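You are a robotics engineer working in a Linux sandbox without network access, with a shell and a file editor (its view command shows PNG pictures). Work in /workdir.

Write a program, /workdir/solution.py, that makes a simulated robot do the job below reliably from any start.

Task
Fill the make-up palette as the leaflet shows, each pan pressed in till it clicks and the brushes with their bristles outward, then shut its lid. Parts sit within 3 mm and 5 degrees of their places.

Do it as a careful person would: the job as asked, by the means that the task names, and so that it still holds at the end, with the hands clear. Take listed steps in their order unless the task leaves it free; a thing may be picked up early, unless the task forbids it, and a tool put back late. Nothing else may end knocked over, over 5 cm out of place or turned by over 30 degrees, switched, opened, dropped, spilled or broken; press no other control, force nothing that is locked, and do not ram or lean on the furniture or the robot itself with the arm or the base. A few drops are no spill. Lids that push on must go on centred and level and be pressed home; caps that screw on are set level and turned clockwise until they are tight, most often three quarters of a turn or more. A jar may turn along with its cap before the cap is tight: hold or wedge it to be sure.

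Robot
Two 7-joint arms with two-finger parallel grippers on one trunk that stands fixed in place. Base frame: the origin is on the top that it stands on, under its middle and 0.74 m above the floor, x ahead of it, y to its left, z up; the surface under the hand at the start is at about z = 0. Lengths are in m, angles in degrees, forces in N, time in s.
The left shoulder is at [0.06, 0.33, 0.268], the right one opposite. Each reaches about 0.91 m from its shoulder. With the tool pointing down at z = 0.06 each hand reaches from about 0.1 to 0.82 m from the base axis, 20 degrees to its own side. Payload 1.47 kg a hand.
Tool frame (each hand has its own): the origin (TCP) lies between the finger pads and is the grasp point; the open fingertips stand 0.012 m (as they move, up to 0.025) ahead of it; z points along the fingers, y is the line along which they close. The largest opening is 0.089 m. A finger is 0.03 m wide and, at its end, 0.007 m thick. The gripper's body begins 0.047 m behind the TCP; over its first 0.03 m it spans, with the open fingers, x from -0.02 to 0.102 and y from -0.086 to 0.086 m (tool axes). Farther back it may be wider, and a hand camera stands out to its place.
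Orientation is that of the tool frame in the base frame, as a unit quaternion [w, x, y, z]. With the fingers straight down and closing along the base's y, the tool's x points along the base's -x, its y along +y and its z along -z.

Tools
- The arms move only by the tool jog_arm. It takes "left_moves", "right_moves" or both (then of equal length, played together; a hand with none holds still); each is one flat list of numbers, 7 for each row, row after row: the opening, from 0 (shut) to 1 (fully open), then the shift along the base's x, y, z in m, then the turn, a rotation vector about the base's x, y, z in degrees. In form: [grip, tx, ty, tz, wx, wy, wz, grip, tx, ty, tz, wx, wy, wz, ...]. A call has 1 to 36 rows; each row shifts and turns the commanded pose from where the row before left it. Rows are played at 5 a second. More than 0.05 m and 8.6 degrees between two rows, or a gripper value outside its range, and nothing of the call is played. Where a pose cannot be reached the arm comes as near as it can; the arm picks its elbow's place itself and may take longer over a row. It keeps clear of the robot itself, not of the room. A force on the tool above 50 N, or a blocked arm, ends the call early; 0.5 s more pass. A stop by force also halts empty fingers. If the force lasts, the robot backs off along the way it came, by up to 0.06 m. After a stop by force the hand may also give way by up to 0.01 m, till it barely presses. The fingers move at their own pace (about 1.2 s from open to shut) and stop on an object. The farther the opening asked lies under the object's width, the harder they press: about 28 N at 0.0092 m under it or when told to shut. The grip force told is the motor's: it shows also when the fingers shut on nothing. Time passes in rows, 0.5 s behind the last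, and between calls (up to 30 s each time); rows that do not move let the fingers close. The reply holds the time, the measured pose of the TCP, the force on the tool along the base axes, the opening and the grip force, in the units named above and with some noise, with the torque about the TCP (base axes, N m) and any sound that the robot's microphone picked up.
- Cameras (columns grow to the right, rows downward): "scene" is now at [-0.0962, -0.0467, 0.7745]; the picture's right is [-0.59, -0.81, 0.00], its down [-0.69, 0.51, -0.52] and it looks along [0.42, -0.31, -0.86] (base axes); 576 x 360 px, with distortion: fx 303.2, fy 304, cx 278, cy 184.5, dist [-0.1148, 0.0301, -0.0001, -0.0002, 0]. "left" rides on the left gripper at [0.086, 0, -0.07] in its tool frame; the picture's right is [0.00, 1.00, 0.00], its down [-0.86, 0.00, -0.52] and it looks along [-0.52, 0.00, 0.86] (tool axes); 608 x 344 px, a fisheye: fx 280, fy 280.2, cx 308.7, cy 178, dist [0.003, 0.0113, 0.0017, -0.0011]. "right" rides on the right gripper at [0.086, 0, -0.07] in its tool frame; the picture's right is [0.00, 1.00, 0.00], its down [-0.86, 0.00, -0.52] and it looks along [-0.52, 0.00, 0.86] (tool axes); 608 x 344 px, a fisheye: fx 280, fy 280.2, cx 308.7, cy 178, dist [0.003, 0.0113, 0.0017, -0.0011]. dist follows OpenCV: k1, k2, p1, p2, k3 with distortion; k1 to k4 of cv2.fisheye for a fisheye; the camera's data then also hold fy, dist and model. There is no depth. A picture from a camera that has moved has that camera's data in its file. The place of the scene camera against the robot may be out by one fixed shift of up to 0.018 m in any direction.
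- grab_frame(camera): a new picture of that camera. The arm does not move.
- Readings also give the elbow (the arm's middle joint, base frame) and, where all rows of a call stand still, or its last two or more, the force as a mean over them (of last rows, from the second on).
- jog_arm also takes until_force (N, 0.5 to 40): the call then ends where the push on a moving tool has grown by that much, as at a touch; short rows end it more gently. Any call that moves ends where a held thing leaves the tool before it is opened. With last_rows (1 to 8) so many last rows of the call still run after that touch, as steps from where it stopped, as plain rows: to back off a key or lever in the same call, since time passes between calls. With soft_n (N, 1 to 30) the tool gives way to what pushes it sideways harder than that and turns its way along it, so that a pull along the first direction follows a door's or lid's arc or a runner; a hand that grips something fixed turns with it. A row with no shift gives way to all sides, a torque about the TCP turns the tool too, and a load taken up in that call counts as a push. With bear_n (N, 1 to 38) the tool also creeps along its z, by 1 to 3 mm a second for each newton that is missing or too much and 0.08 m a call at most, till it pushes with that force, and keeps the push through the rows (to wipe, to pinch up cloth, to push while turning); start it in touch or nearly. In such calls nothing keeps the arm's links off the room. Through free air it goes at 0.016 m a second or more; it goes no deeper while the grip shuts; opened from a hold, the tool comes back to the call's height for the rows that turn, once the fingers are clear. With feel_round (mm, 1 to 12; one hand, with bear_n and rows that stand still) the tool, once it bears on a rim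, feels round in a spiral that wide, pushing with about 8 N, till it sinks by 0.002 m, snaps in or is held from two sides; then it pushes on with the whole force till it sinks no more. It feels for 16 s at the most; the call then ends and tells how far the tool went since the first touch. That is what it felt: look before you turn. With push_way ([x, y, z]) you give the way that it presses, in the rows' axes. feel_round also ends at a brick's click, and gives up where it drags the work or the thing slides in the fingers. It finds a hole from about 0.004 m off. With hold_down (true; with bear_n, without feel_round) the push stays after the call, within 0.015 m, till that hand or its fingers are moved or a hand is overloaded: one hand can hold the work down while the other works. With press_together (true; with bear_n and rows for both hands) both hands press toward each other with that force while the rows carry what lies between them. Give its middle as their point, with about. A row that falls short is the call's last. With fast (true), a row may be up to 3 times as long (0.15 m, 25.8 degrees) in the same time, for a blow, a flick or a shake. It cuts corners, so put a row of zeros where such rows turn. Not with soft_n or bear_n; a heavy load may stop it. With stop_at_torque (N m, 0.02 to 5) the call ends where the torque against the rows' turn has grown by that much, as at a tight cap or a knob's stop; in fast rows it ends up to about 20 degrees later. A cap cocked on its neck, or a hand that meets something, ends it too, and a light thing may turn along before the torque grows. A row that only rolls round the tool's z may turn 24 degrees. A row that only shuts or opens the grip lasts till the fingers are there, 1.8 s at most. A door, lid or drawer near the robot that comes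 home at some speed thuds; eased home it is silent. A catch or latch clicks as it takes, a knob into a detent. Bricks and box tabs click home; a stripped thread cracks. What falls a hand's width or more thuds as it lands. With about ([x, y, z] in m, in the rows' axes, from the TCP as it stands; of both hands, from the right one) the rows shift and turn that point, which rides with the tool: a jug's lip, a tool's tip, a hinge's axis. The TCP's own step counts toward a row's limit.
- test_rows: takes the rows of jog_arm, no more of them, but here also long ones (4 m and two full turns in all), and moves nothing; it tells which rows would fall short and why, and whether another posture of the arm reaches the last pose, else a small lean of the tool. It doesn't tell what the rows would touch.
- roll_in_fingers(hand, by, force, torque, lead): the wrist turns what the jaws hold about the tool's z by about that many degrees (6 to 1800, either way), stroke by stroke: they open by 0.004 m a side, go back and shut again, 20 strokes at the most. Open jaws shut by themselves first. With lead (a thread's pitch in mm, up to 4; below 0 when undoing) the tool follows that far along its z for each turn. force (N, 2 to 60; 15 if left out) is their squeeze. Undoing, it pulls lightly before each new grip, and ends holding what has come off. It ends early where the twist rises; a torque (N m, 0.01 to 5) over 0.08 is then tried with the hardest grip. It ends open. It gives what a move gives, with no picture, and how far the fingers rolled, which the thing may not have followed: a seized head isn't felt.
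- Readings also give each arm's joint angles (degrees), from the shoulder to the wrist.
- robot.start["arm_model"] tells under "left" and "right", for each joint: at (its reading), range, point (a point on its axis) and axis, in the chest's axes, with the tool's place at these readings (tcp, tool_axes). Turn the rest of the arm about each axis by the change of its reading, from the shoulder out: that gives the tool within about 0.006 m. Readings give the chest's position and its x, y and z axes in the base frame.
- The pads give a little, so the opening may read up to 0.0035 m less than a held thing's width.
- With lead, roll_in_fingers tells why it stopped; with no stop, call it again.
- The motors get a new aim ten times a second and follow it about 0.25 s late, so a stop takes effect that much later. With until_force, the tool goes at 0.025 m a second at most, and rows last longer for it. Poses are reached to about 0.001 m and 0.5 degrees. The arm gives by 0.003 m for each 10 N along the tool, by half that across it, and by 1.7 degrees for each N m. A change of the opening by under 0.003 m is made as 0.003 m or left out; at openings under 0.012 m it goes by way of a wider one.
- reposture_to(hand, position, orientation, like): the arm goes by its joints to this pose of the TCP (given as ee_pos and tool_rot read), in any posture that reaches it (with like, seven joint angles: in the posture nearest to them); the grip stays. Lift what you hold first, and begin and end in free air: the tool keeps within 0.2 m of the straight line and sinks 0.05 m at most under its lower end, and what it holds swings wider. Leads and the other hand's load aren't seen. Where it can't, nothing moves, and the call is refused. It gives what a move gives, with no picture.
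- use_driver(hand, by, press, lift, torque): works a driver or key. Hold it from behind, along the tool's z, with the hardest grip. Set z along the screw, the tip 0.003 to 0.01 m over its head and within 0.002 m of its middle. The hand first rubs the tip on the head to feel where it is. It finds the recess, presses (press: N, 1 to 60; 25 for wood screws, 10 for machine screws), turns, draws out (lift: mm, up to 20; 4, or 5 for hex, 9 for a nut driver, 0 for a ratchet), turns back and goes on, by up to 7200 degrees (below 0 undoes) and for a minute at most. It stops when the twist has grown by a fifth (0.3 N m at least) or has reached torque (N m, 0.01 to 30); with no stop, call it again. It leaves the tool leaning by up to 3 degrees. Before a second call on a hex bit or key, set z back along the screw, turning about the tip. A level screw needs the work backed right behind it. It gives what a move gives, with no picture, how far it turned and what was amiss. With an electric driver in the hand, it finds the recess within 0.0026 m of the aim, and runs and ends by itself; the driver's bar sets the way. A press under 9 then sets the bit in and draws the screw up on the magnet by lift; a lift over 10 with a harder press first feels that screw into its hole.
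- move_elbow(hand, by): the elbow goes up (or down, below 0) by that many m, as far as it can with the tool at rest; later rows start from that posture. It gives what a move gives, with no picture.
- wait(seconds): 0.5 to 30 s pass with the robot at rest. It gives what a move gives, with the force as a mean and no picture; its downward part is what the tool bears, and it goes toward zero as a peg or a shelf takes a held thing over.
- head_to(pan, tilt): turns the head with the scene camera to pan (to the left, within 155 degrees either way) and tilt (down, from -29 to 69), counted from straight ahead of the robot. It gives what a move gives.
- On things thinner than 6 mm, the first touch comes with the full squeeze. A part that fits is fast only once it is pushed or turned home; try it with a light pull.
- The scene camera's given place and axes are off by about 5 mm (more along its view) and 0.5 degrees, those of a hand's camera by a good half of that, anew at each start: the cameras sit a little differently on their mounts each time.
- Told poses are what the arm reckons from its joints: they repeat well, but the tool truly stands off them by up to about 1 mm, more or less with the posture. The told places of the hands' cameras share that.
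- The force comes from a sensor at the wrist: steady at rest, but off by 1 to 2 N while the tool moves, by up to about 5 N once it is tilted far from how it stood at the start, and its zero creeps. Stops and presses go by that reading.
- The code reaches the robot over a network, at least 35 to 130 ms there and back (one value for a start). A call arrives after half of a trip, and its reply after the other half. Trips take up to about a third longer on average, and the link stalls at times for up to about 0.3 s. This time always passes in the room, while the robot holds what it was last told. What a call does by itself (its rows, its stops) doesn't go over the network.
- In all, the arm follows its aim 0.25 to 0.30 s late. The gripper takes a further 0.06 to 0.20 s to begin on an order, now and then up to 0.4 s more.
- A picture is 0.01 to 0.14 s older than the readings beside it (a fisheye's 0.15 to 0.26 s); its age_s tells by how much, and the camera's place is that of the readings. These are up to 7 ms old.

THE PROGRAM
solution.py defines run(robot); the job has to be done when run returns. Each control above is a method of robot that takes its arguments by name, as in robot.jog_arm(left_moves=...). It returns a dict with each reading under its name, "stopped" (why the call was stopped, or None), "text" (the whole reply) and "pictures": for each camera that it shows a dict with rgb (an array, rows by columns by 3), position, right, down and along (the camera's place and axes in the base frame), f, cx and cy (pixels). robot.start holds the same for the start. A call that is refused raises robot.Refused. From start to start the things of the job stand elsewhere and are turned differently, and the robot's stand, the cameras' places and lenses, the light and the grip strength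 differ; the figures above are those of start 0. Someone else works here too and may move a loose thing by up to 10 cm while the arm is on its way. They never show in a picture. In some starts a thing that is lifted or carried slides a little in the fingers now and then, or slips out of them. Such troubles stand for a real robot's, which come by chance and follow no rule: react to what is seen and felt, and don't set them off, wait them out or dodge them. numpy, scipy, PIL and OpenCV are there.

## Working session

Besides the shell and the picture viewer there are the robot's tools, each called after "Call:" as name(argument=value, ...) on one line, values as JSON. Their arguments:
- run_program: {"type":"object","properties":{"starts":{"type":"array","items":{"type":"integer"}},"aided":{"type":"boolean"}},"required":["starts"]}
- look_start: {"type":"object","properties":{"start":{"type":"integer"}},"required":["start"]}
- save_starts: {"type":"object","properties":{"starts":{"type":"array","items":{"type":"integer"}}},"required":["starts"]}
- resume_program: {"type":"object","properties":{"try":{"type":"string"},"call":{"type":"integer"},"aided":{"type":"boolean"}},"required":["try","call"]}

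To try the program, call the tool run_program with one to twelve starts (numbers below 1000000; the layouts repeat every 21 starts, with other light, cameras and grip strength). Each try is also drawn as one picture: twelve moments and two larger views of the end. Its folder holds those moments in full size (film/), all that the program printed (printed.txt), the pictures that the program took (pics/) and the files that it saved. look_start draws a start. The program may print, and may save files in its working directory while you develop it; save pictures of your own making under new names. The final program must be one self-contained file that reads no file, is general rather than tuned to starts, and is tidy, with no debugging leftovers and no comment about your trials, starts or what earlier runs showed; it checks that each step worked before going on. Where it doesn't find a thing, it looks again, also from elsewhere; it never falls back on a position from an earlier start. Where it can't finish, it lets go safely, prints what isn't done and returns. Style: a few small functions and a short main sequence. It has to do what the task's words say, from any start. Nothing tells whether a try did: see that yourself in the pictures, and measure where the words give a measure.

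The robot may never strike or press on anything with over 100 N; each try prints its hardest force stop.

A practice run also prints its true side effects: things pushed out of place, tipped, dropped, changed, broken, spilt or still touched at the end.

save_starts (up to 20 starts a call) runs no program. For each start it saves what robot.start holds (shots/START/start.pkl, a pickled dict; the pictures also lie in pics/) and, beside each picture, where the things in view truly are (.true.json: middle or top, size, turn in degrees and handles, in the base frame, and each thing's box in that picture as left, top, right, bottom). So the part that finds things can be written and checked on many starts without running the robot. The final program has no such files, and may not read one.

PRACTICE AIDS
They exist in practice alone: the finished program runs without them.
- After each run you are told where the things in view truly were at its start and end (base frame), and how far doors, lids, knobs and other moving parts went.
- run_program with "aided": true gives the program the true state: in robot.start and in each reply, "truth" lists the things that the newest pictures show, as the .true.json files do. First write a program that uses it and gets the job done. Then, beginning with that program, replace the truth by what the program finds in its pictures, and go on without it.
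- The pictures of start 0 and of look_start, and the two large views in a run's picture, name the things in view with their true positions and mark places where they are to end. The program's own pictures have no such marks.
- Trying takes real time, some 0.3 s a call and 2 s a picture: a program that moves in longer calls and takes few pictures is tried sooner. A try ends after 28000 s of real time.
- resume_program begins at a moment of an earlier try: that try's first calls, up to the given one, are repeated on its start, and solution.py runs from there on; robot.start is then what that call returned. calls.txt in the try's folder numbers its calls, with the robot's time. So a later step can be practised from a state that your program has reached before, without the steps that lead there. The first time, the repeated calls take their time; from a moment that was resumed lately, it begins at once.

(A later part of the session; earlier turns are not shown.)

Call:
run_program(starts=[0,6], aided=true)

```text
start 0: the program ran to its end; ended at 117 s after 121 calls; force stops 0; side effects: none; picture: runs/026_start0/film.png
truly, at the start (base frame, m): make-up palette middle [0.279, -0.269, 0.007], turned -84.0 degrees; pink eye brush middle [0.391, -0.011, 0.005], turned -121.0 degrees; white eye brush middle [0.328, -0.606, 0.005], turned 36.0 degrees; champagne eye shadow pan middle [0.342, -0.495, 0.006], turned 13.0 degrees; gilt eye shadow pan middle [0.041, -0.136, 0.006], turned -178.0 degrees; copper eye shadow pan middle [0.161, -0.374, 0.006], turned -166.0 degrees; cocoa eye shadow pan middle [0.168, 0.064, 0.006], turned 139.0 degrees; plum eye shadow pan middle [0.283, 0.048, 0.006], turned 149.0 degrees; frost eye shadow pan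 middle [0.05, -0.451, 0.006], turned -108.0 degrees; slate eye shadow pan middle [0.389, -0.102, 0.006], turned 6.0 degrees; moss eye shadow pan middle [0.41, -0.532, 0.006], turned -177.0 degrees; lagoon eye shadow pan middle [0.22, -0.524, 0.006], turned 28.0 degrees; navy eye shadow pan middle [0.11, -0.191, 0.006], turned 138.0 degrees; petal blush pan middle [0.141, -0.597, 0.006], turned -133.0 degrees; poppy blush pan middle [0.144, -0.003, 0.006], turned -153.0 degrees; header card middle [0.401, 0.175, 0.104], turned -90.0 degrees
truly, at the end (base frame, m): make-up palette middle [0.279, -0.269, 0.007], turned -84.0 degrees; pink eye brush middle [0.391, -0.011, 0.005], turned -121.0 degrees; white eye brush middle [0.328, -0.606, 0.005], turned 36.0 degrees; champagne eye shadow pan middle [0.342, -0.495, 0.006], turned 13.0 degrees; gilt eye shadow pan middle [0.041, -0.136, 0.006], turned -178.0 degrees; copper eye shadow pan middle [0.161, -0.374, 0.006], turned -166.0 degrees; cocoa eye shadow pan middle [0.168, 0.064, 0.006], turned 139.0 degrees; plum eye shadow pan middle [0.283, 0.048, 0.006], turned 149.0 degrees; frost eye shadow pan middle [0.05, -0.451, 0.006], turned -108.0 degrees; slate eye shadow pan middle [0.389, -0.102, 0.006], turned 6.0 degrees; moss eye shadow pan middle [0.41, -0.532, 0.006], turned -177.0 degrees; lagoon eye shadow pan middle [0.22, -0.524, 0.006], turned 28.0 degrees; navy eye shadow pan middle [0.11, -0.191, 0.006], turned 138.0 degrees; petal blush pan middle [0.141, -0.597, 0.006], turned -133.0 degrees; poppy blush pan middle [0.144, -0.003, 0.006], turned -153.0 degrees; make-up palette lid middle [0.408, -0.256, 0.052], turned to 140.0 degrees (shut 0.0, open 140.0)
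truly, parts that move: make-up palette lid turns from 0 (shut) to 140 (open) degrees: 140 at the start, 140 to 140 on the way, 140 at the end
0 mishaps; 
real 177 clock 117.2 pics 25

start 6: the program ran to its end; ended at 113 s after 119 calls; force stops 0; side effects: none; picture: runs/026_start6/film.png
truly, at the start (base frame, m): make-up palette middle [0.282, -0.297, 0.007], turned -92.0 degrees; pink eye brush middle [0.173, -0.017, 0.005], turned 162.0 degrees; white eye brush middle [0.398, -0.385, 0.005], turned -114.0 degrees; champagne eye shadow pan middle [0.418, -0.57, 0.006], turned 25.0 degrees; gilt eye shadow pan middle [0.358, -0.134, 0.006], turned -135.0 degrees; copper eye shadow pan middle [0.406, -0.48, 0.006], turned 50.0 degrees; cocoa eye shadow pan middle [0.16, -0.123, 0.006], turned -126.0 degrees; plum eye shadow pan middle [0.117, -0.191, 0.006], turned -47.0 degrees; frost eye shadow pan middle [0.21, -0.524, 0.006], turned 70.0 degrees; slate eye shadow pan middle [0.312, 0.003, 0.006], turned 12.0 degrees; moss eye shadow pan middle [0.123, -0.46, 0.006], turned -22.0 degrees; lagoon eye shadow pan middle [0.216, -0.606, 0.006], turned -126.0 degrees; navy eye shadow pan middle [0.411, -0.004, 0.006], turned 128.0 degrees; petal blush pan middle [0.049, -0.484, 0.006], turned -132.0 degrees; poppy blush pan middle [0.329, -0.058, 0.006], turned 109.0 degrees; header card middle [0.401, 0.175, 0.104], turned -90.0 degrees
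truly, at the end (base frame, m): make-up palette middle [0.282, -0.297, 0.007], turned -92.0 degrees; pink eye brush middle [0.173, -0.017, 0.005], turned 162.0 degrees; white eye brush middle [0.398, -0.385, 0.005], turned -114.0 degrees; champagne eye shadow pan middle [0.418, -0.57, 0.006], turned 25.0 degrees; gilt eye shadow pan middle [0.358, -0.134, 0.006], turned -135.0 degrees; copper eye shadow pan middle [0.406, -0.48, 0.006], turned 50.0 degrees; cocoa eye shadow pan middle [0.16, -0.123, 0.006], turned -126.0 degrees; plum eye shadow pan middle [0.117, -0.191, 0.006], turned -47.0 degrees; slate eye shadow pan middle [0.312, 0.003, 0.006], turned 12.0 degrees; navy eye shadow pan middle [0.411, -0.004, 0.006], turned 128.0 degrees; poppy blush pan middle [0.329, -0.058, 0.006], turned 109.0 degrees; stepped side panel middle [0.294, 0.135, 0.058], turned -90.0 degrees; header card middle [0.401, 0.175, 0.104], turned -90.0 degrees; make-up palette lid middle [0.412, -0.303, 0.052], turned to 140.0 degrees (shut 0.0, open 140.0); panel rack middle [0.324, 0.175, 0.014], turned -90.0 degrees; stepped side panel middle [0.294, 0.215, 0.058], turned -90.0 degrees
truly, parts that move: make-up palette lid turns from 0 (shut) to 140 (open) degrees: 140 at the start, 140 to 140 on the way, 140 at the end
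0 mishaps; 
real 177 clock 113.4 pics 25
```

```bash
cd /workdir; grep -h -E "SETTLE|NOISE" runs/026_start*/log.txt
```

```text
  31.0 SETTLE hop [-0.78  0.48] [-0.81  0.54] 0.198 [0.  0.  0.1] [ 0.4 -0.1 -0.7]
  33.6 SETTLE jog [ 0.1 -0. ] [0.23 0.03] 0.203 [-0.2  0.   0.1] [ 0.  -0.1  0.3]
  38.7 NOISE 0.0005 [[0.0, 0.0, 0.6], [0.1, -0.1, -0.3], [0.2, -0.2, 0.3], [0.1, -0.2, -0.3], [0.2, -0.2, 0.3], [0.2, -0.2, -0.5]]
  44.5 NOISE 0.002 [[-0.1, -0.3, -0.8], [0.4, -0.9, -0.9], [0.3, -1.0, 0.0], [0.1, -0.8, 0.1], [0.1, -0.9, -0.2], [0.3, -0.9, -0.1]]
  50.2 NOISE 0.005 [[0.4, -0.2, 0.2], [0.0, 0.8, -0.0], [-0.1, 0.4, -0.2], [-0.1, 0.1, 0.0], [0.4, -0.1, -0.2], [-0.2, 0.0, 0.7]]
  56.1 NOISE 0.012 [[0.7, -0.2, 0.3], [0.0, 0.0, -0.5], [-0.4, 0.2, 0.0], [-0.3, 0.0, -0.8], [0.7, 0.2, -0.7], [0.2, -0.6, 0.1]]
  60.2 SETTLE hop [ 1.21 -0.05] [ 1.23 -0.01] 0.184 [ 0.2 -0.2  0.4] [ 0.1 -0.2  0.1]
  62.8 SETTLE jog [0.06 0.02] [-0.01  0.11] 0.203 [ 0.  -0.1 -0.2] [ 0.  -0.1 -0.3]
  72.7 SETTLE hop [ 0.65 -0.19] [ 0.49 -0.42] 0.182 [0.1 0.1 0.2] [0.2 0.1 0.2]
  75.3 SETTLE jog [-0.01 -0.1 ] [-0.04 -0.06] 0.187 [-0.2  0.2 -0.3] [-0.2  0.2 -0.4]
  80.4 NOISE 0.0005 [[0.0, 0.0, 0.5], [0.1, -0.1, -0.1], [0.2, 0.0, 0.5], [0.0, -0.1, -0.3], [0.1, 0.0, 0.4], [0.1, -0.2, -0.1]]
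  86.1 NOISE 0.002 [[0.4, -0.4, -0.6], [0.4, -0.2, 0.4], [0.4, -0.1, 0.3], [0.5, -0.3, -0.1], [0.2, -0.3, -0.2], [0.3, -0.4, -0.3]]
  91.8 NOISE 0.005 [[0.4, 0.3, -0.3], [0.1, 0.1, 0.3], [0.2, 0.5, 0.6], [0.0, 0.2, -0.1], [0.1, 0.4, 0.3], [0.5, 0.7, 0.5]]
  97.6 NOISE 0.012 [[-0.3, -0.2, -0.1], [0.5, -0.2, -0.1], [-0.3, 0.1, 0.3], [0.0, 0.2, 0.1], [-0.5, -0.4, -0.4], [-0.7, -0.1, 0.1]]
 108.3 SETTLE hop [-0.24  0.33] [-0.17  0.36] 0.197 [0. 0. 0.] [0.1 0.1 0.3]
 110.9 SETTLE jog [-0.05  0.32] [0.04 0.27] 0.202 [ 0.  -0.3 -0.1] [ 0.  -0.2 -0.1]
 114.5 SETTLE hop [-0.02  0.03] [-0.13  0.51] 0.196 [0.3 0.  0.1] [ 0.3 -0.1  0.1]
 117.2 SETTLE jog [ 0.15 -0.66] [ 0.38 -0.61] 0.171 [-0.1 -0.2 -0.2] [ 0.  -0.4 -0.1]
  30.5 SETTLE hop [0.21 1.04] [0.36 1.19] 0.229 [-0.5  0.7  0. ] [-0.4  1.   0.2]
  32.9 SETTLE jog [0.54 0.87] [0.64 0.8 ] 0.224 [ 0.  -0.2  0. ] [ 0.1 -0.3  0.1]
  37.8 NOISE 0.0005 [[-0.3, 0.0, -0.5], [-0.3, 0.1, -0.0], [-0.3, -0.1, -0.6], [-0.3, -0.1, -0.1], [-0.1, 0.0, -0.5], [-0.1, 0.0, 0.1]]
  43.4 NOISE 0.002 [[0.1, -0.2, 0.1], [-0.1, -0.1, -0.2], [0.0, 0.0, 0.4], [-0.1, -0.1, 0.4], [-0.3, 0.1, 0.3], [-0.3, 0.1, 0.1]]
  49.1 NOISE 0.005 [[0.3, 0.0, 0.4], [0.8, -0.5, 0.0], [-0.3, 0.6, -0.4], [0.3, 0.2, 0.6], [0.2, -0.3, -0.3], [0.6, -0.3, 0.2]]
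  54.7 NOISE 0.012 [[0.3, -0.3, 0.3], [0.4, -0.1, 0.0], [0.6, -0.3, 0.4], [0.2, -0.1, -0.4], [0.3, -0.3, 0.4], [0.4, -0.2, -0.1]]
  63.0 SETTLE hop [-0.01  0.31] [0.13 0.41] 0.238 [0.1 0.  0. ] [0.1 0.1 0.1]
  65.5 SETTLE jog [-0.49 -0.76] [-0.7  -0.86] 0.244 [ 0.2  0.1 -0.5] [ 0.8  0.2 -0.7]
  74.5 SETTLE hop [-0.71 -0.16] [-0.53 -0.18] 0.247 [-0.1  0.1  0.1] [0.1 0.1 0.3]
  76.9 SETTLE jog [-0.62  0.01] [-0.71  0.15] 0.219 [-0.1 -0.2  0.4] [ 0.  -0.2  0.5]
  81.8 NOISE 0.0005 [[0.0, 0.0, 0.5], [1.0, 0.0, -0.1], [1.0, 0.0, 0.6], [1.0, -0.2, -0.0], [1.0, -0.2, 0.6], [1.1, -0.3, -0.3]]
  87.4 NOISE 0.002 [[0.4, -0.8, 0.7], [0.4, -0.7, 0.8], [0.5, -0.8, 0.8], [0.5, -0.9, 0.6], [0.4, -0.7, 0.5], [0.4, -0.7, 0.5]]
  93.2 NOISE 0.005 [[0.0, 0.1, -0.3], [0.1, -0.2, -0.5], [0.8, -0.4, -0.2], [-0.1, -0.2, -0.3], [0.1, -0.1, -0.4], [0.2, 0.3, -0.3]]
  98.9 NOISE 0.012 [[0.6, -0.2, 0.4], [-0.1, -0.3, -0.3], [0.6, -0.1, 0.5], [0.0, -0.4, 0.0], [0.1, -0.1, -0.0], [0.9, -0.3, 0.3]]
 103.3 SETTLE hop [ 0.22 -0.14] [ 0.31 -0.51] 0.218 [ 0.3 -0.2  0.2] [ 0.5 -0.1  0.2]
 105.7 SETTLE jog [-1.05  0.11] [-1.1   0.13] 0.236 [-0.2 -0.2 -0.4] [-0.2 -0.2 -0.3]
 110.9 SETTLE hop [ 0.05 -1.32] [ 0.1  -1.21] 0.247 [ 0.3 -0.7  0. ] [ 0.4 -0.5  0.1]
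 113.4 SETTLE jog [0.35 0.48] [0.37 0.62] 0.242 [-0.2  0.2 -0.1] [-0.1  0.3  0.1]
```

```bash
cd /workdir && ls && wc -l src/*.py dev.py && cat build.sh && cat src/a_head.py src/b_kin.py src/c_world.py
```

```text
boundary.pkl
build.sh
carve.py
carved.pkl
carveshow.py
data
dev.py
dev_run.py
dev_util.py
dump.py
f1.txt
f2.txt
fake.py
feas.py
feas2.py
feas3.py
kin.py
kin0.py
lay.py
lg.sh
lib.py
mont.py
ov.py
pics
probe_samples.pkl
runs
shots
solution.py
src
start0
t1.py
t10.py
t11.py
t12.py
t13.py
t14.py
t2.py
t20.py
t21.py
t22.py
t23.py
t24.py
t25.py
t26.py
t27.py
t28.py
t29.py
t3.py
t30.py
t31.py
t32.py
t4.py
t5.py
t6.py
t7.py
t8.py
t9.py
truth.py
util.py
vis0.py
x_hop.py
x_probe.py
x_res.py
x_settle.py
x_walk.py
   47 src/a_head.py
  134 src/b_kin.py
  204 src/c_world.py
  107 src/d_arm.py
   88 src/e_view.py
  111 src/f_find.py
  114 src/f_parts.py
  146 src/g_plan.py
  382 src/h_job.py
   96 dev.py
 1429 total
#!/bin/sh
cd /workdir; cat src/[a-z]_*.py > lib.py; cat lib.py dev.py "$@" > solution.py; python3 -c "import ast;ast.parse(open('solution.py').read())"
"""Fill the make-up palette as its leaflet shows and shut the lid."""
import copy
import itertools
from dataclasses import dataclass, replace

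import cv2
import numpy as np
from scipy import ndimage
from scipy.optimize import least_squares, linear_sum_assignment
from scipy.sparse.csgraph import dijkstra
from scipy.spatial.distance import cdist
from scipy.spatial.transform import Rotation

X, Y, Z = np.eye(3)


class Failed(Exception):
    """A step did not work."""


def unit(v):
    return v / np.maximum(np.linalg.norm(v, axis=-1, keepdims=True), 1e-12)


def wrap(angle, period=2 * np.pi):
    return (angle + period / 2) % period - period / 2


def rot_z(angle):
    R = np.zeros(np.shape(angle) + (3, 3))
    R[..., 0, 0] = R[..., 1, 1] = np.cos(angle)
    R[..., 1, 0], R[..., 0, 1], R[..., 2, 2] = np.sin(angle), -np.sin(angle), 1
    return R


def rot(vector):
    return Rotation.from_rotvec(vector).as_matrix()


def grid(corner, step, shape):
    return corner + step * np.moveaxis(np.indices(shape), 0, -1)


def tool_axes(yaw, lean=0.0):
    """Fingers down, camera on the side opposite to yaw; a positive lean raises the camera."""
    return rot_z(yaw) @ np.diag([-1.0, 1, -1]) @ rot(lean * Y)


# ---------------------------------------------------------------- the robot's build

HANDS = ('left', 'right')
BASE = {'left': np.array([.06, .33, 0]), 'right': np.array([.06, -.33, 0])}
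JOINT_ORIGIN = np.array([(0, 0, .268), (0, 0, 0), (0, -.293, 0), (.0525, 0, 0),
                         (.0775, -.3425, 0), (0, 0, 0), (.076, .097, 0)])
JOINT_TWIST = [rot(np.radians(a) * X) for a in (0, -90, 90, 90, 90, 90, -90)]
JOINT_SIGN = {'left': np.array([-1, 1, -1, -1, -1, 1, -1]), 'right': np.array([1, 1, 1, -1, 1, 1, 1])}
JOINT_ZERO = np.array([0, 0, 0, 180, 0, 0, 0])
JOINT_RANGE = np.radians([(-171, 171), (-112, 114), (-171, 171), (4, 155), (-171, 171), (-90, 172), (-171, 171)])
JOINT_WEIGHT = np.array([1, 1, .8, .8, .5, .5, .2])
FLANGE = .1498
MAX_OPENING = .089
PAD_HALF = .016


def chain(start, end, radius, step=.03):
    """Spheres (x, y, z, radius) along a line."""
    count = int(np.ceil(np.linalg.norm(np.subtract(end, start)) / step)) + 1
    return [(*centre, radius) for centre in np.linspace(start, end, count)]


LINK_SPHERES = [
    chain((0, 0, .1), (0, 0, .16), .061) + chain((.018, 0, 0), (.018, 0, .1), .068)
    + chain((-.035, 0, 0), (-.035, 0, .1), .068),
    chain((0, 0, -.1), (0, 0, -.02), .058) + chain((0, -.01, 0), (0, .04, 0), .06),
    chain((0, 0, .04), (0, 0, .075), .056) + chain((0, -.03, .072), (0, -.1, .065), .05)
    + chain((0, -.12, .04), (0, -.17, 0), .052),
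    chain((0, 0, -.11), (.03, 0, -.04), .052) + chain((.0525, 0, 0), (.0525, -.03, 0), .054),
    chain((0, 0, .03), (0, 0, .065), .054) + chain((.02, -.015, .065), (.0775, -.06, .06), .048)
    + chain((.0775, -.08, .045), (.0775, -.15, 0), .048),
    chain((0, 0, -.18), (0, 0, -.12), .045) + chain((0, .02, -.1), (0, .06, -.05), .04)
    + chain((0, .06, -.025), (0, .06, 0), .04),
    chain((0, 0, -.02), (0, 0, .02), .044) + chain((.03, 0, 0), (.076, 0, 0), .044)
    + chain((.076, .03, 0), (.076, .08, 0), .044)]
LINK_OF = np.concatenate([[link] * len(spheres) for link, spheres in enumerate(LINK_SPHERES)])
ARM_SPHERES = np.concatenate(LINK_SPHERES)
MAST_SPHERES = np.array(
    chain((0, 0, .01), (0, 0, .035), .052) + chain((0, 0, .06), (0, 0, .11), .036)
    + chain((-.1, 0, .13), (.035, 0, .13), .034, .02) + chain((-.07, 0, .16), (-.13, 0, .7), .04)
    + chain((-.11, -.03, .76), (-.11, .03, .76), .07))


def fingertip(opening):
    """How far the fingertips stand ahead of the TCP."""
    return np.sqrt(.055 ** 2 - (opening / 2 - .009) ** 2) - .0297


def hand_spheres(opening):
    """The gripper and its camera in the tool frame."""
    tip, gap = fingertip(opening), opening / 2
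    spheres = [(0, 0, -.15, .042), (-.042, 0, -.1, .024), (.093, 0, -.083, .024),
               (.065, 0, -.105, .018), (.045, 0, -.12, .018)]
    for side in (-1, 1):
        spheres += [(0, side * .02, -.072, .028), (0, side * .012, -.11, .036), (0, side * .035, -.092, .022),
                    (0, side * (gap + .026), tip - .083, .017), (0, side * (gap + .025), tip - .061, .014)]
        for out, back, radius in ((.0035, .0035, .0035), (.0035, .009, .0035), (.0055, .017, .0055),
                                  (.0055, .027, .0055), (.009, .037, .009), (.013, .047, .012)):
            y, x = side * (gap + out), PAD_HALF - radius
            spheres += chain((-x, y, tip - back), (x, y, tip - back), radius, 2 * radius)
    return np.array(spheres)


def link_frames(hand, Q):
    """Origins and axes of the base and the seven links for each posture; the last origin is the TCP."""
    Q = np.atleast_2d(Q)
    origins, axes = [np.tile(BASE[hand], (len(Q), 1))], [np.tile(np.eye(3), (len(Q), 1, 1))]
    for joint in range(7):
        origins.append(origins[-1] + axes[-1] @ JOINT_ORIGIN[joint])
        axes.append(axes[-1] @ JOINT_TWIST[joint] @ rot_z(Q[:, joint]))
    origins[7] = origins[7] + FLANGE * axes[7][:, :, 2]
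    return np.stack(origins, 1), np.stack(axes, 1)


def tool_pose(hand, q):
    origins, axes = link_frames(hand, q)
    return origins[0, 7], axes[0, 7]


def body_spheres(hand, Q, gripper):
    """Centres (posture, sphere, xyz), radii and link numbers of the whole arm."""
    origins, axes = link_frames(hand, Q)
    spheres, links = np.vstack([ARM_SPHERES, gripper]), np.r_[LINK_OF, [7] * len(gripper)]
    centres = [origins[:, [link]] + spheres[links == link, :3] @ axes[:, link].swapaxes(1, 2) for link in range(8)]
    return np.concatenate(centres, 1), spheres[:, 3], links


def within_range(Q):
    return ((Q > JOINT_RANGE[:, 0]) & (Q < JOINT_RANGE[:, 1])).all(-1)


def postures(hand, p, R):
    """The postures that put the TCP at a pose, in closed form for a sweep of the last joint."""
    q7 = np.radians(np.arange(-168, 169, 3.0))
    R6 = R @ rot_z(-q7) @ JOINT_TWIST[6].T
    wrist = p - FLANGE * R[:, 2] - R6 @ JOINT_ORIGIN[6] - BASE[hand] - JOINT_ORIGIN[0]
    upper, fore = np.array([.0525, 0, .293]), JOINT_ORIGIN[4]
    a, b = np.linalg.norm(upper), np.linalg.norm(fore)
    bend = ((wrist ** 2).sum(1) - a * a - b * b) / (2 * a * b)
    q4 = np.pi - np.arccos(np.clip(bend, -1, 1)) - np.arcsin(upper[0] / a) - np.arcsin(fore[0] / b)
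    R34 = JOINT_TWIST[3] @ rot_z(q4)
    line, line3, forearm3 = unit(wrist), unit(upper + R34 @ fore), R34 @ -Y
    normal3, axis6 = np.cross(line3, Y), R6[:, :, 2]
    along = (axis6 * line).sum(1)
    across = axis6 - along[:, None] * line
    swing = -(forearm3 * line3).sum(1) * along / ((forearm3 * normal3).sum(1) * np.linalg.norm(across, axis=1) + 1e-12)
    solved, swing, found = (abs(bend) < 1) & (abs(swing) < 1), np.clip(swing, -1, 1)[:, None], []
    for side, flip in itertools.product((1, -1), (0, 1)):
        normal = swing * unit(across) + side * np.sqrt(1 - swing ** 2) * np.cross(line, unit(across))
        R3 = (np.stack([line, normal, np.cross(line, normal)], 2)
              @ np.stack([line3, normal3, np.cross(line3, normal3)], 1))
        M = (R3 @ R34 @ JOINT_TWIST[4]).swapaxes(1, 2) @ R6
        Q = np.stack([wrap(np.arctan2(R3[:, 1, 2], R3[:, 0, 2]) + flip * np.pi),
                      np.arccos(np.clip(R3[:, 2, 2], -1, 1)) * (1 - 2 * flip),
                      wrap(np.arctan2(R3[:, 2, 1], -R3[:, 2, 0]) + flip * np.pi), q4,
                      np.arctan2(M[:, 0, 2], -M[:, 1, 2]), np.arctan2(M[:, 2, 0], M[:, 2, 1]), q7], 1)
        found.append(Q[solved & within_range(Q)])
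    return np.concatenate(found)


def follow(hand, Q, poses):
    """Postures (pose, posture, joint) as the TCP is jogged through poses with the least joint motion."""
    track = []
    for point, R in poses:
        for _ in range(2):
            origins, axes = link_frames(hand, Q)
            joints = axes[:, 1:, :, 2]
            jacobian = np.concatenate([np.cross(joints, origins[:, 7:] - origins[:, 1:]), joints], 2).swapaxes(1, 2)
            turn = Rotation.from_matrix(R @ axes[:, 7].swapaxes(1, 2)).as_rotvec()
            Q = Q + (np.linalg.pinv(jacobian) @ np.c_[point - origins[:, 7], turn][..., None])[..., 0]
        track.append(Q)
    return np.array(track)


# ---------------------------------------------------------------- the work

PALETTE_SIZE = np.array([.244, .136, .013])
HINGE = np.array([0, .07, .013])
LID_LENGTH, LID_DEPTH, LID_OPEN = .138, .012, np.radians(140)
SEAT = .008
SIZES = {'square': np.array([.03, .03, .012]), 'round': np.array([.042, .042, .012]),
         'brush': np.array([.1, .01, .01])}
BACK_ROW = ('champagne', 'gilt', 'copper', 'cocoa', 'plum', 'petal')
FRONT_ROW = ('frost', 'slate', 'moss', 'lagoon', 'navy', 'poppy')
COLUMNS = (-.098, -.0625, -.027, .0085, .044, .091)
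# The leaflet, in its order: each part's shape, place and turn in the palette's frame (y toward the hinge).
LEAFLET = {name: ('round' if name == row[-1] else 'square', (x, y), 0.0)
           for row, y in ((BACK_ROW, .04), (FRONT_ROW, -.04)) for name, x in zip(row, COLUMNS)}
LEAFLET.update({'pink brush': ('brush', (-.058, 0), np.pi), 'white brush': ('brush', (.058, 0), 0.0)})


@dataclass
class Thing:
    """Something that lies flat: the middle of its underside and its turn (a brush: toward its bristles)."""
    name: str
    shape: str
    foot: np.ndarray
    yaw: float

    @property
    def size(self):
        return SIZES.get(self.shape, PALETTE_SIZE)

    def at(self, offset):
        return self.foot + np.asarray(offset) @ rot_z(self.yaw).T

    def spheres(self):
        length, width, height = self.size
        return [(*self.at((x, 0, height / 2)), width / 2)
                for x in np.linspace(-1, 1, round(length / width)) * (length - width) / 2]

    def box(self):
        return self.at(self.size[2] / 2 * Z), rot_z(self.yaw), self.size / 2


def place_of(name, palette):
    shape, (x, y), yaw = LEAFLET[name]
    return Thing(name, shape, palette.at((x, y, SEAT)), palette.yaw + yaw)


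def lid_frame(palette, angle):
    """The hinge's middle and the lid's axes: along the hinge, from the free edge to it, and outward."""
    return palette.at(HINGE), rot_z(palette.yaw) @ rot(-angle * X)


def box_distance(points, box):
    centre, axes, half = box
    over = abs((points - centre) @ axes) - half
    return np.linalg.norm(np.maximum(over, 0), axis=-1) + np.minimum(over.max(-1), 0)


PARK = {'left': np.radians([60, -20, 0, 75, 0, 95, 0]), 'right': np.radians([0, -20, 0, 140, 0, 90, 0])}
GRID_CORNER, GRID_STEP, GRID_SHAPE = np.array([-.2, -1.0, 0]), .01, (105, 180, 45)


class World:
    """What the arms have to keep clear of."""

    def __init__(self):
        self.wall = -np.inf
        self.field = None
        self.palette = None
        self.lid = LID_OPEN
        self.parts = {}
        self.fitted = []
        self.last_seen = np.array([.25, -.2, 0])
        self.posture = {}
        self.shunned = []
        self.random = np.random.default_rng(0)

    def lose(self, name):
        self.last_seen = self.parts.pop(name).foot

    def set_heights(self, heights):
        """Take a height map for the surroundings, without the things and the robot, which are known better."""
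        cells = grid(GRID_CORNER, GRID_STEP, GRID_SHAPE)
        floor = cells[:, :, 0]
        known = (floor[..., 0] < -.06) | (floor[..., 1] < self.wall + .025)
        for foot in (*BASE.values(), np.zeros(3)):
            known |= np.linalg.norm(floor - foot, axis=-1) < .115
        for box in self.boxes(['lid']):
            distance = box_distance(floor, box)
            known |= (distance < .005) | (distance < .03) & (heights < .07)
        self.field = (ndimage.distance_transform_edt(cells[..., 2] >= (heights * ~known)[..., None]) - .5) * GRID_STEP
        self.heights = heights * ~known

    def boxes(self, skip):
        boxes = {name: part.box() for name, part in self.parts.items()}
        if self.palette:
            hinge, axes = lid_frame(self.palette, self.lid)
            half = np.array([PALETTE_SIZE[0], LID_LENGTH, LID_DEPTH]) / 2
            boxes.update(palette=self.palette.box(), lid=(hinge + axes @ (half * (0, -1, 1)), axes, half))
        return [box for name, box in boxes.items() if name not in skip]

    def around(self, points):
        """The distance from the surroundings, which are all lower than 0.3 m."""
        cells = np.moveaxis((points - GRID_CORNER) / GRID_STEP, -1, 0)
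        return np.maximum(ndimage.map_coordinates(self.field, cells, order=1, mode='nearest'), points[..., 2] - .3)

    def room(self, centres, radii, skip):
        """Clearance of spheres from the wall, the table, the surroundings and the work."""
        work = np.full(centres.shape[:-1], .05) + radii
        low = centres[..., 2] - radii < .2
        for box in self.boxes(skip):
            work[low] = np.minimum(work[low], box_distance(centres[low], box))
        gaps = (centres[..., 1] - self.wall - .008, centres[..., 2], self.around(centres), work)
        return np.stack([(gap - radii).min(-1) for gap in gaps], -1)

    def clearance(self, hand, Q, gripper, skip=(), others=PARK):
        """Spare distance (posture, kind of obstacle) beyond a margin that grows with the thickness of the link."""
        centres, radii, links = body_spheres(hand, Q, gripper)
        padded = radii + np.minimum(.25 * radii, .012)
        other = HANDS[hand == 'left']
        idle, idle_radii, _ = body_spheres(other, others[other], hand_spheres(MAX_OPENING))
        fixed = np.vstack([np.c_[idle[0], idle_radii], MAST_SPHERES])
        moving = links >= 2
        robot = (cdist(centres[:, moving].reshape(-1, 3), fixed[:, :3]) - fixed[:, 3]).min(1)
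        robot = (robot.reshape(len(centres), -1) - padded[moving]).min(1)
        for outer, inner in ((links >= 5, links <= 2), (links == 7, (links == 3) | (links == 4))):
            apart = np.linalg.norm(centres[:, outer, None] - centres[:, None, inner], axis=-1)
            robot = np.minimum(robot, (apart - padded[outer, None] - radii[inner]).min((1, 2)))
        return np.c_[self.room(centres[:, moving], padded[moving], skip), robot]

    def hand_fits(self, poses, gripper, skip):
        centres = np.array([p + gripper[:, :3] @ R.T for p, R in poses])
        return self.room(centres, gripper[:, 3] * 1.25, skip).min() >= 0

    def reach(self, hand, poses, gripper, skip=()):
        """The cost and first posture of the best way to jog the TCP through poses, or None."""
        if not self.hand_fits(poses, gripper, skip):
            return None
        Q = postures(hand, *poses[-1])
        if not len(Q):
            return None
        cost = (.15 * abs(Q - self.posture[hand]) @ JOINT_WEIGHT + .3 * abs(Q[:, 2]) + .3 * abs(Q[:, 4])
                + 4 * np.maximum(.3 - Q[:, 3], 0) + 2 * np.maximum(abs(Q) - 2.7, 0).sum(1)
                + 2 * np.maximum(abs(Q[:, [1, 2, 4]]) - 1.5, 0).sum(1) + .3 * (abs(Q[:, 1]) < .07))
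        cost += sum(3 * (abs(Q - q).max(1) < .5) for q in self.shunned)
        order = np.argsort(cost)
        for batch in np.array_split(order, len(order) // 24 + 1):
            batch = batch[self.clearance(hand, Q[batch], gripper, skip).min(1) >= 0]
            if not len(batch):
                continue
            track = follow(hand, Q[batch], poses[::-1])
            spare = self.clearance(hand, track.reshape(-1, 7), gripper, skip).reshape(len(poses), -1, 5).min(0)
            smooth = abs(np.diff(track, axis=0, prepend=track[:1])).max((0, 2)) < .25
            fine = (spare.min(1) >= 0) & within_range(track).all(0) & smooth
            if fine.any():
                total = cost[batch] + 25 * np.maximum(.03 - spare[:, [0, 2, 4]], 0).sum(1)
                best = np.argmin(np.where(fine, total, np.inf))
                return total[best], track[-1, best]
        return None

    def route(self, hand, goal, gripper):
        """Postures between which the joints can go straight to the goal, from a lazily checked road map, or None."""
        start, random = self.posture[hand], self.random
        needed = np.minimum(self.clearance(hand, np.array([start, goal]), gripper, (), self.posture).min(0) - .003, .012)

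        def free(Q):
            return (self.clearance(hand, Q, gripper, (), self.posture) >= needed).all(1) & within_range(Q * .98)

        nodes = [start, goal]
        for q in (start, goal):
            p, R = tool_pose(hand, q)
            nodes += list(follow(hand, q[None], [(p + up * Z, R) for up in np.arange(.03, .25, .03)])[1::2, 0])
        nodes, checked = np.array(nodes), {}
        for spread in (0, .15, .3, .5, .7, 1, 1):
            if spread:
                extra = start + random.random((120, 1)) * (goal - start) + random.normal(0, spread, (120, 7))
                nodes = np.vstack([nodes, extra[free(extra)][:40]])
            length = cdist(nodes * JOINT_WEIGHT, nodes * JOINT_WEIGHT) + .15
            for (i, j), is_free in checked.items():
                length[i, j] = length[j, i] = length[i, j] * is_free
            for _ in range(120):
                previous = dijkstra(length, indices=1, return_predecessors=True)[1]
                path = [0]
                while path[-1] > 1 or len(path) == 1:
                    path.append(previous[path[-1]])
                if path[-1] < 0:
                    break
                for i, j in zip(path, path[1:]):
                    if (i, j) not in checked:
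                        checked[i, j] = all(free(Q).all() for Q in between(nodes[i], nodes[j]))
                    if not checked[i, j]:
                        length[i, j] = length[j, i] = 0
                        break
                else:
                    return nodes[path]
        return None


def between(a, b):
    """Postures on the straight way from a to b: a coarse batch, then the rest."""
    count = int(abs(b - a) @ (.6, .6, .4, .5, .25, .25, .1) / .02) + 8
    Q = np.linspace(a, b, count)
    return Q[3::6], Q
```

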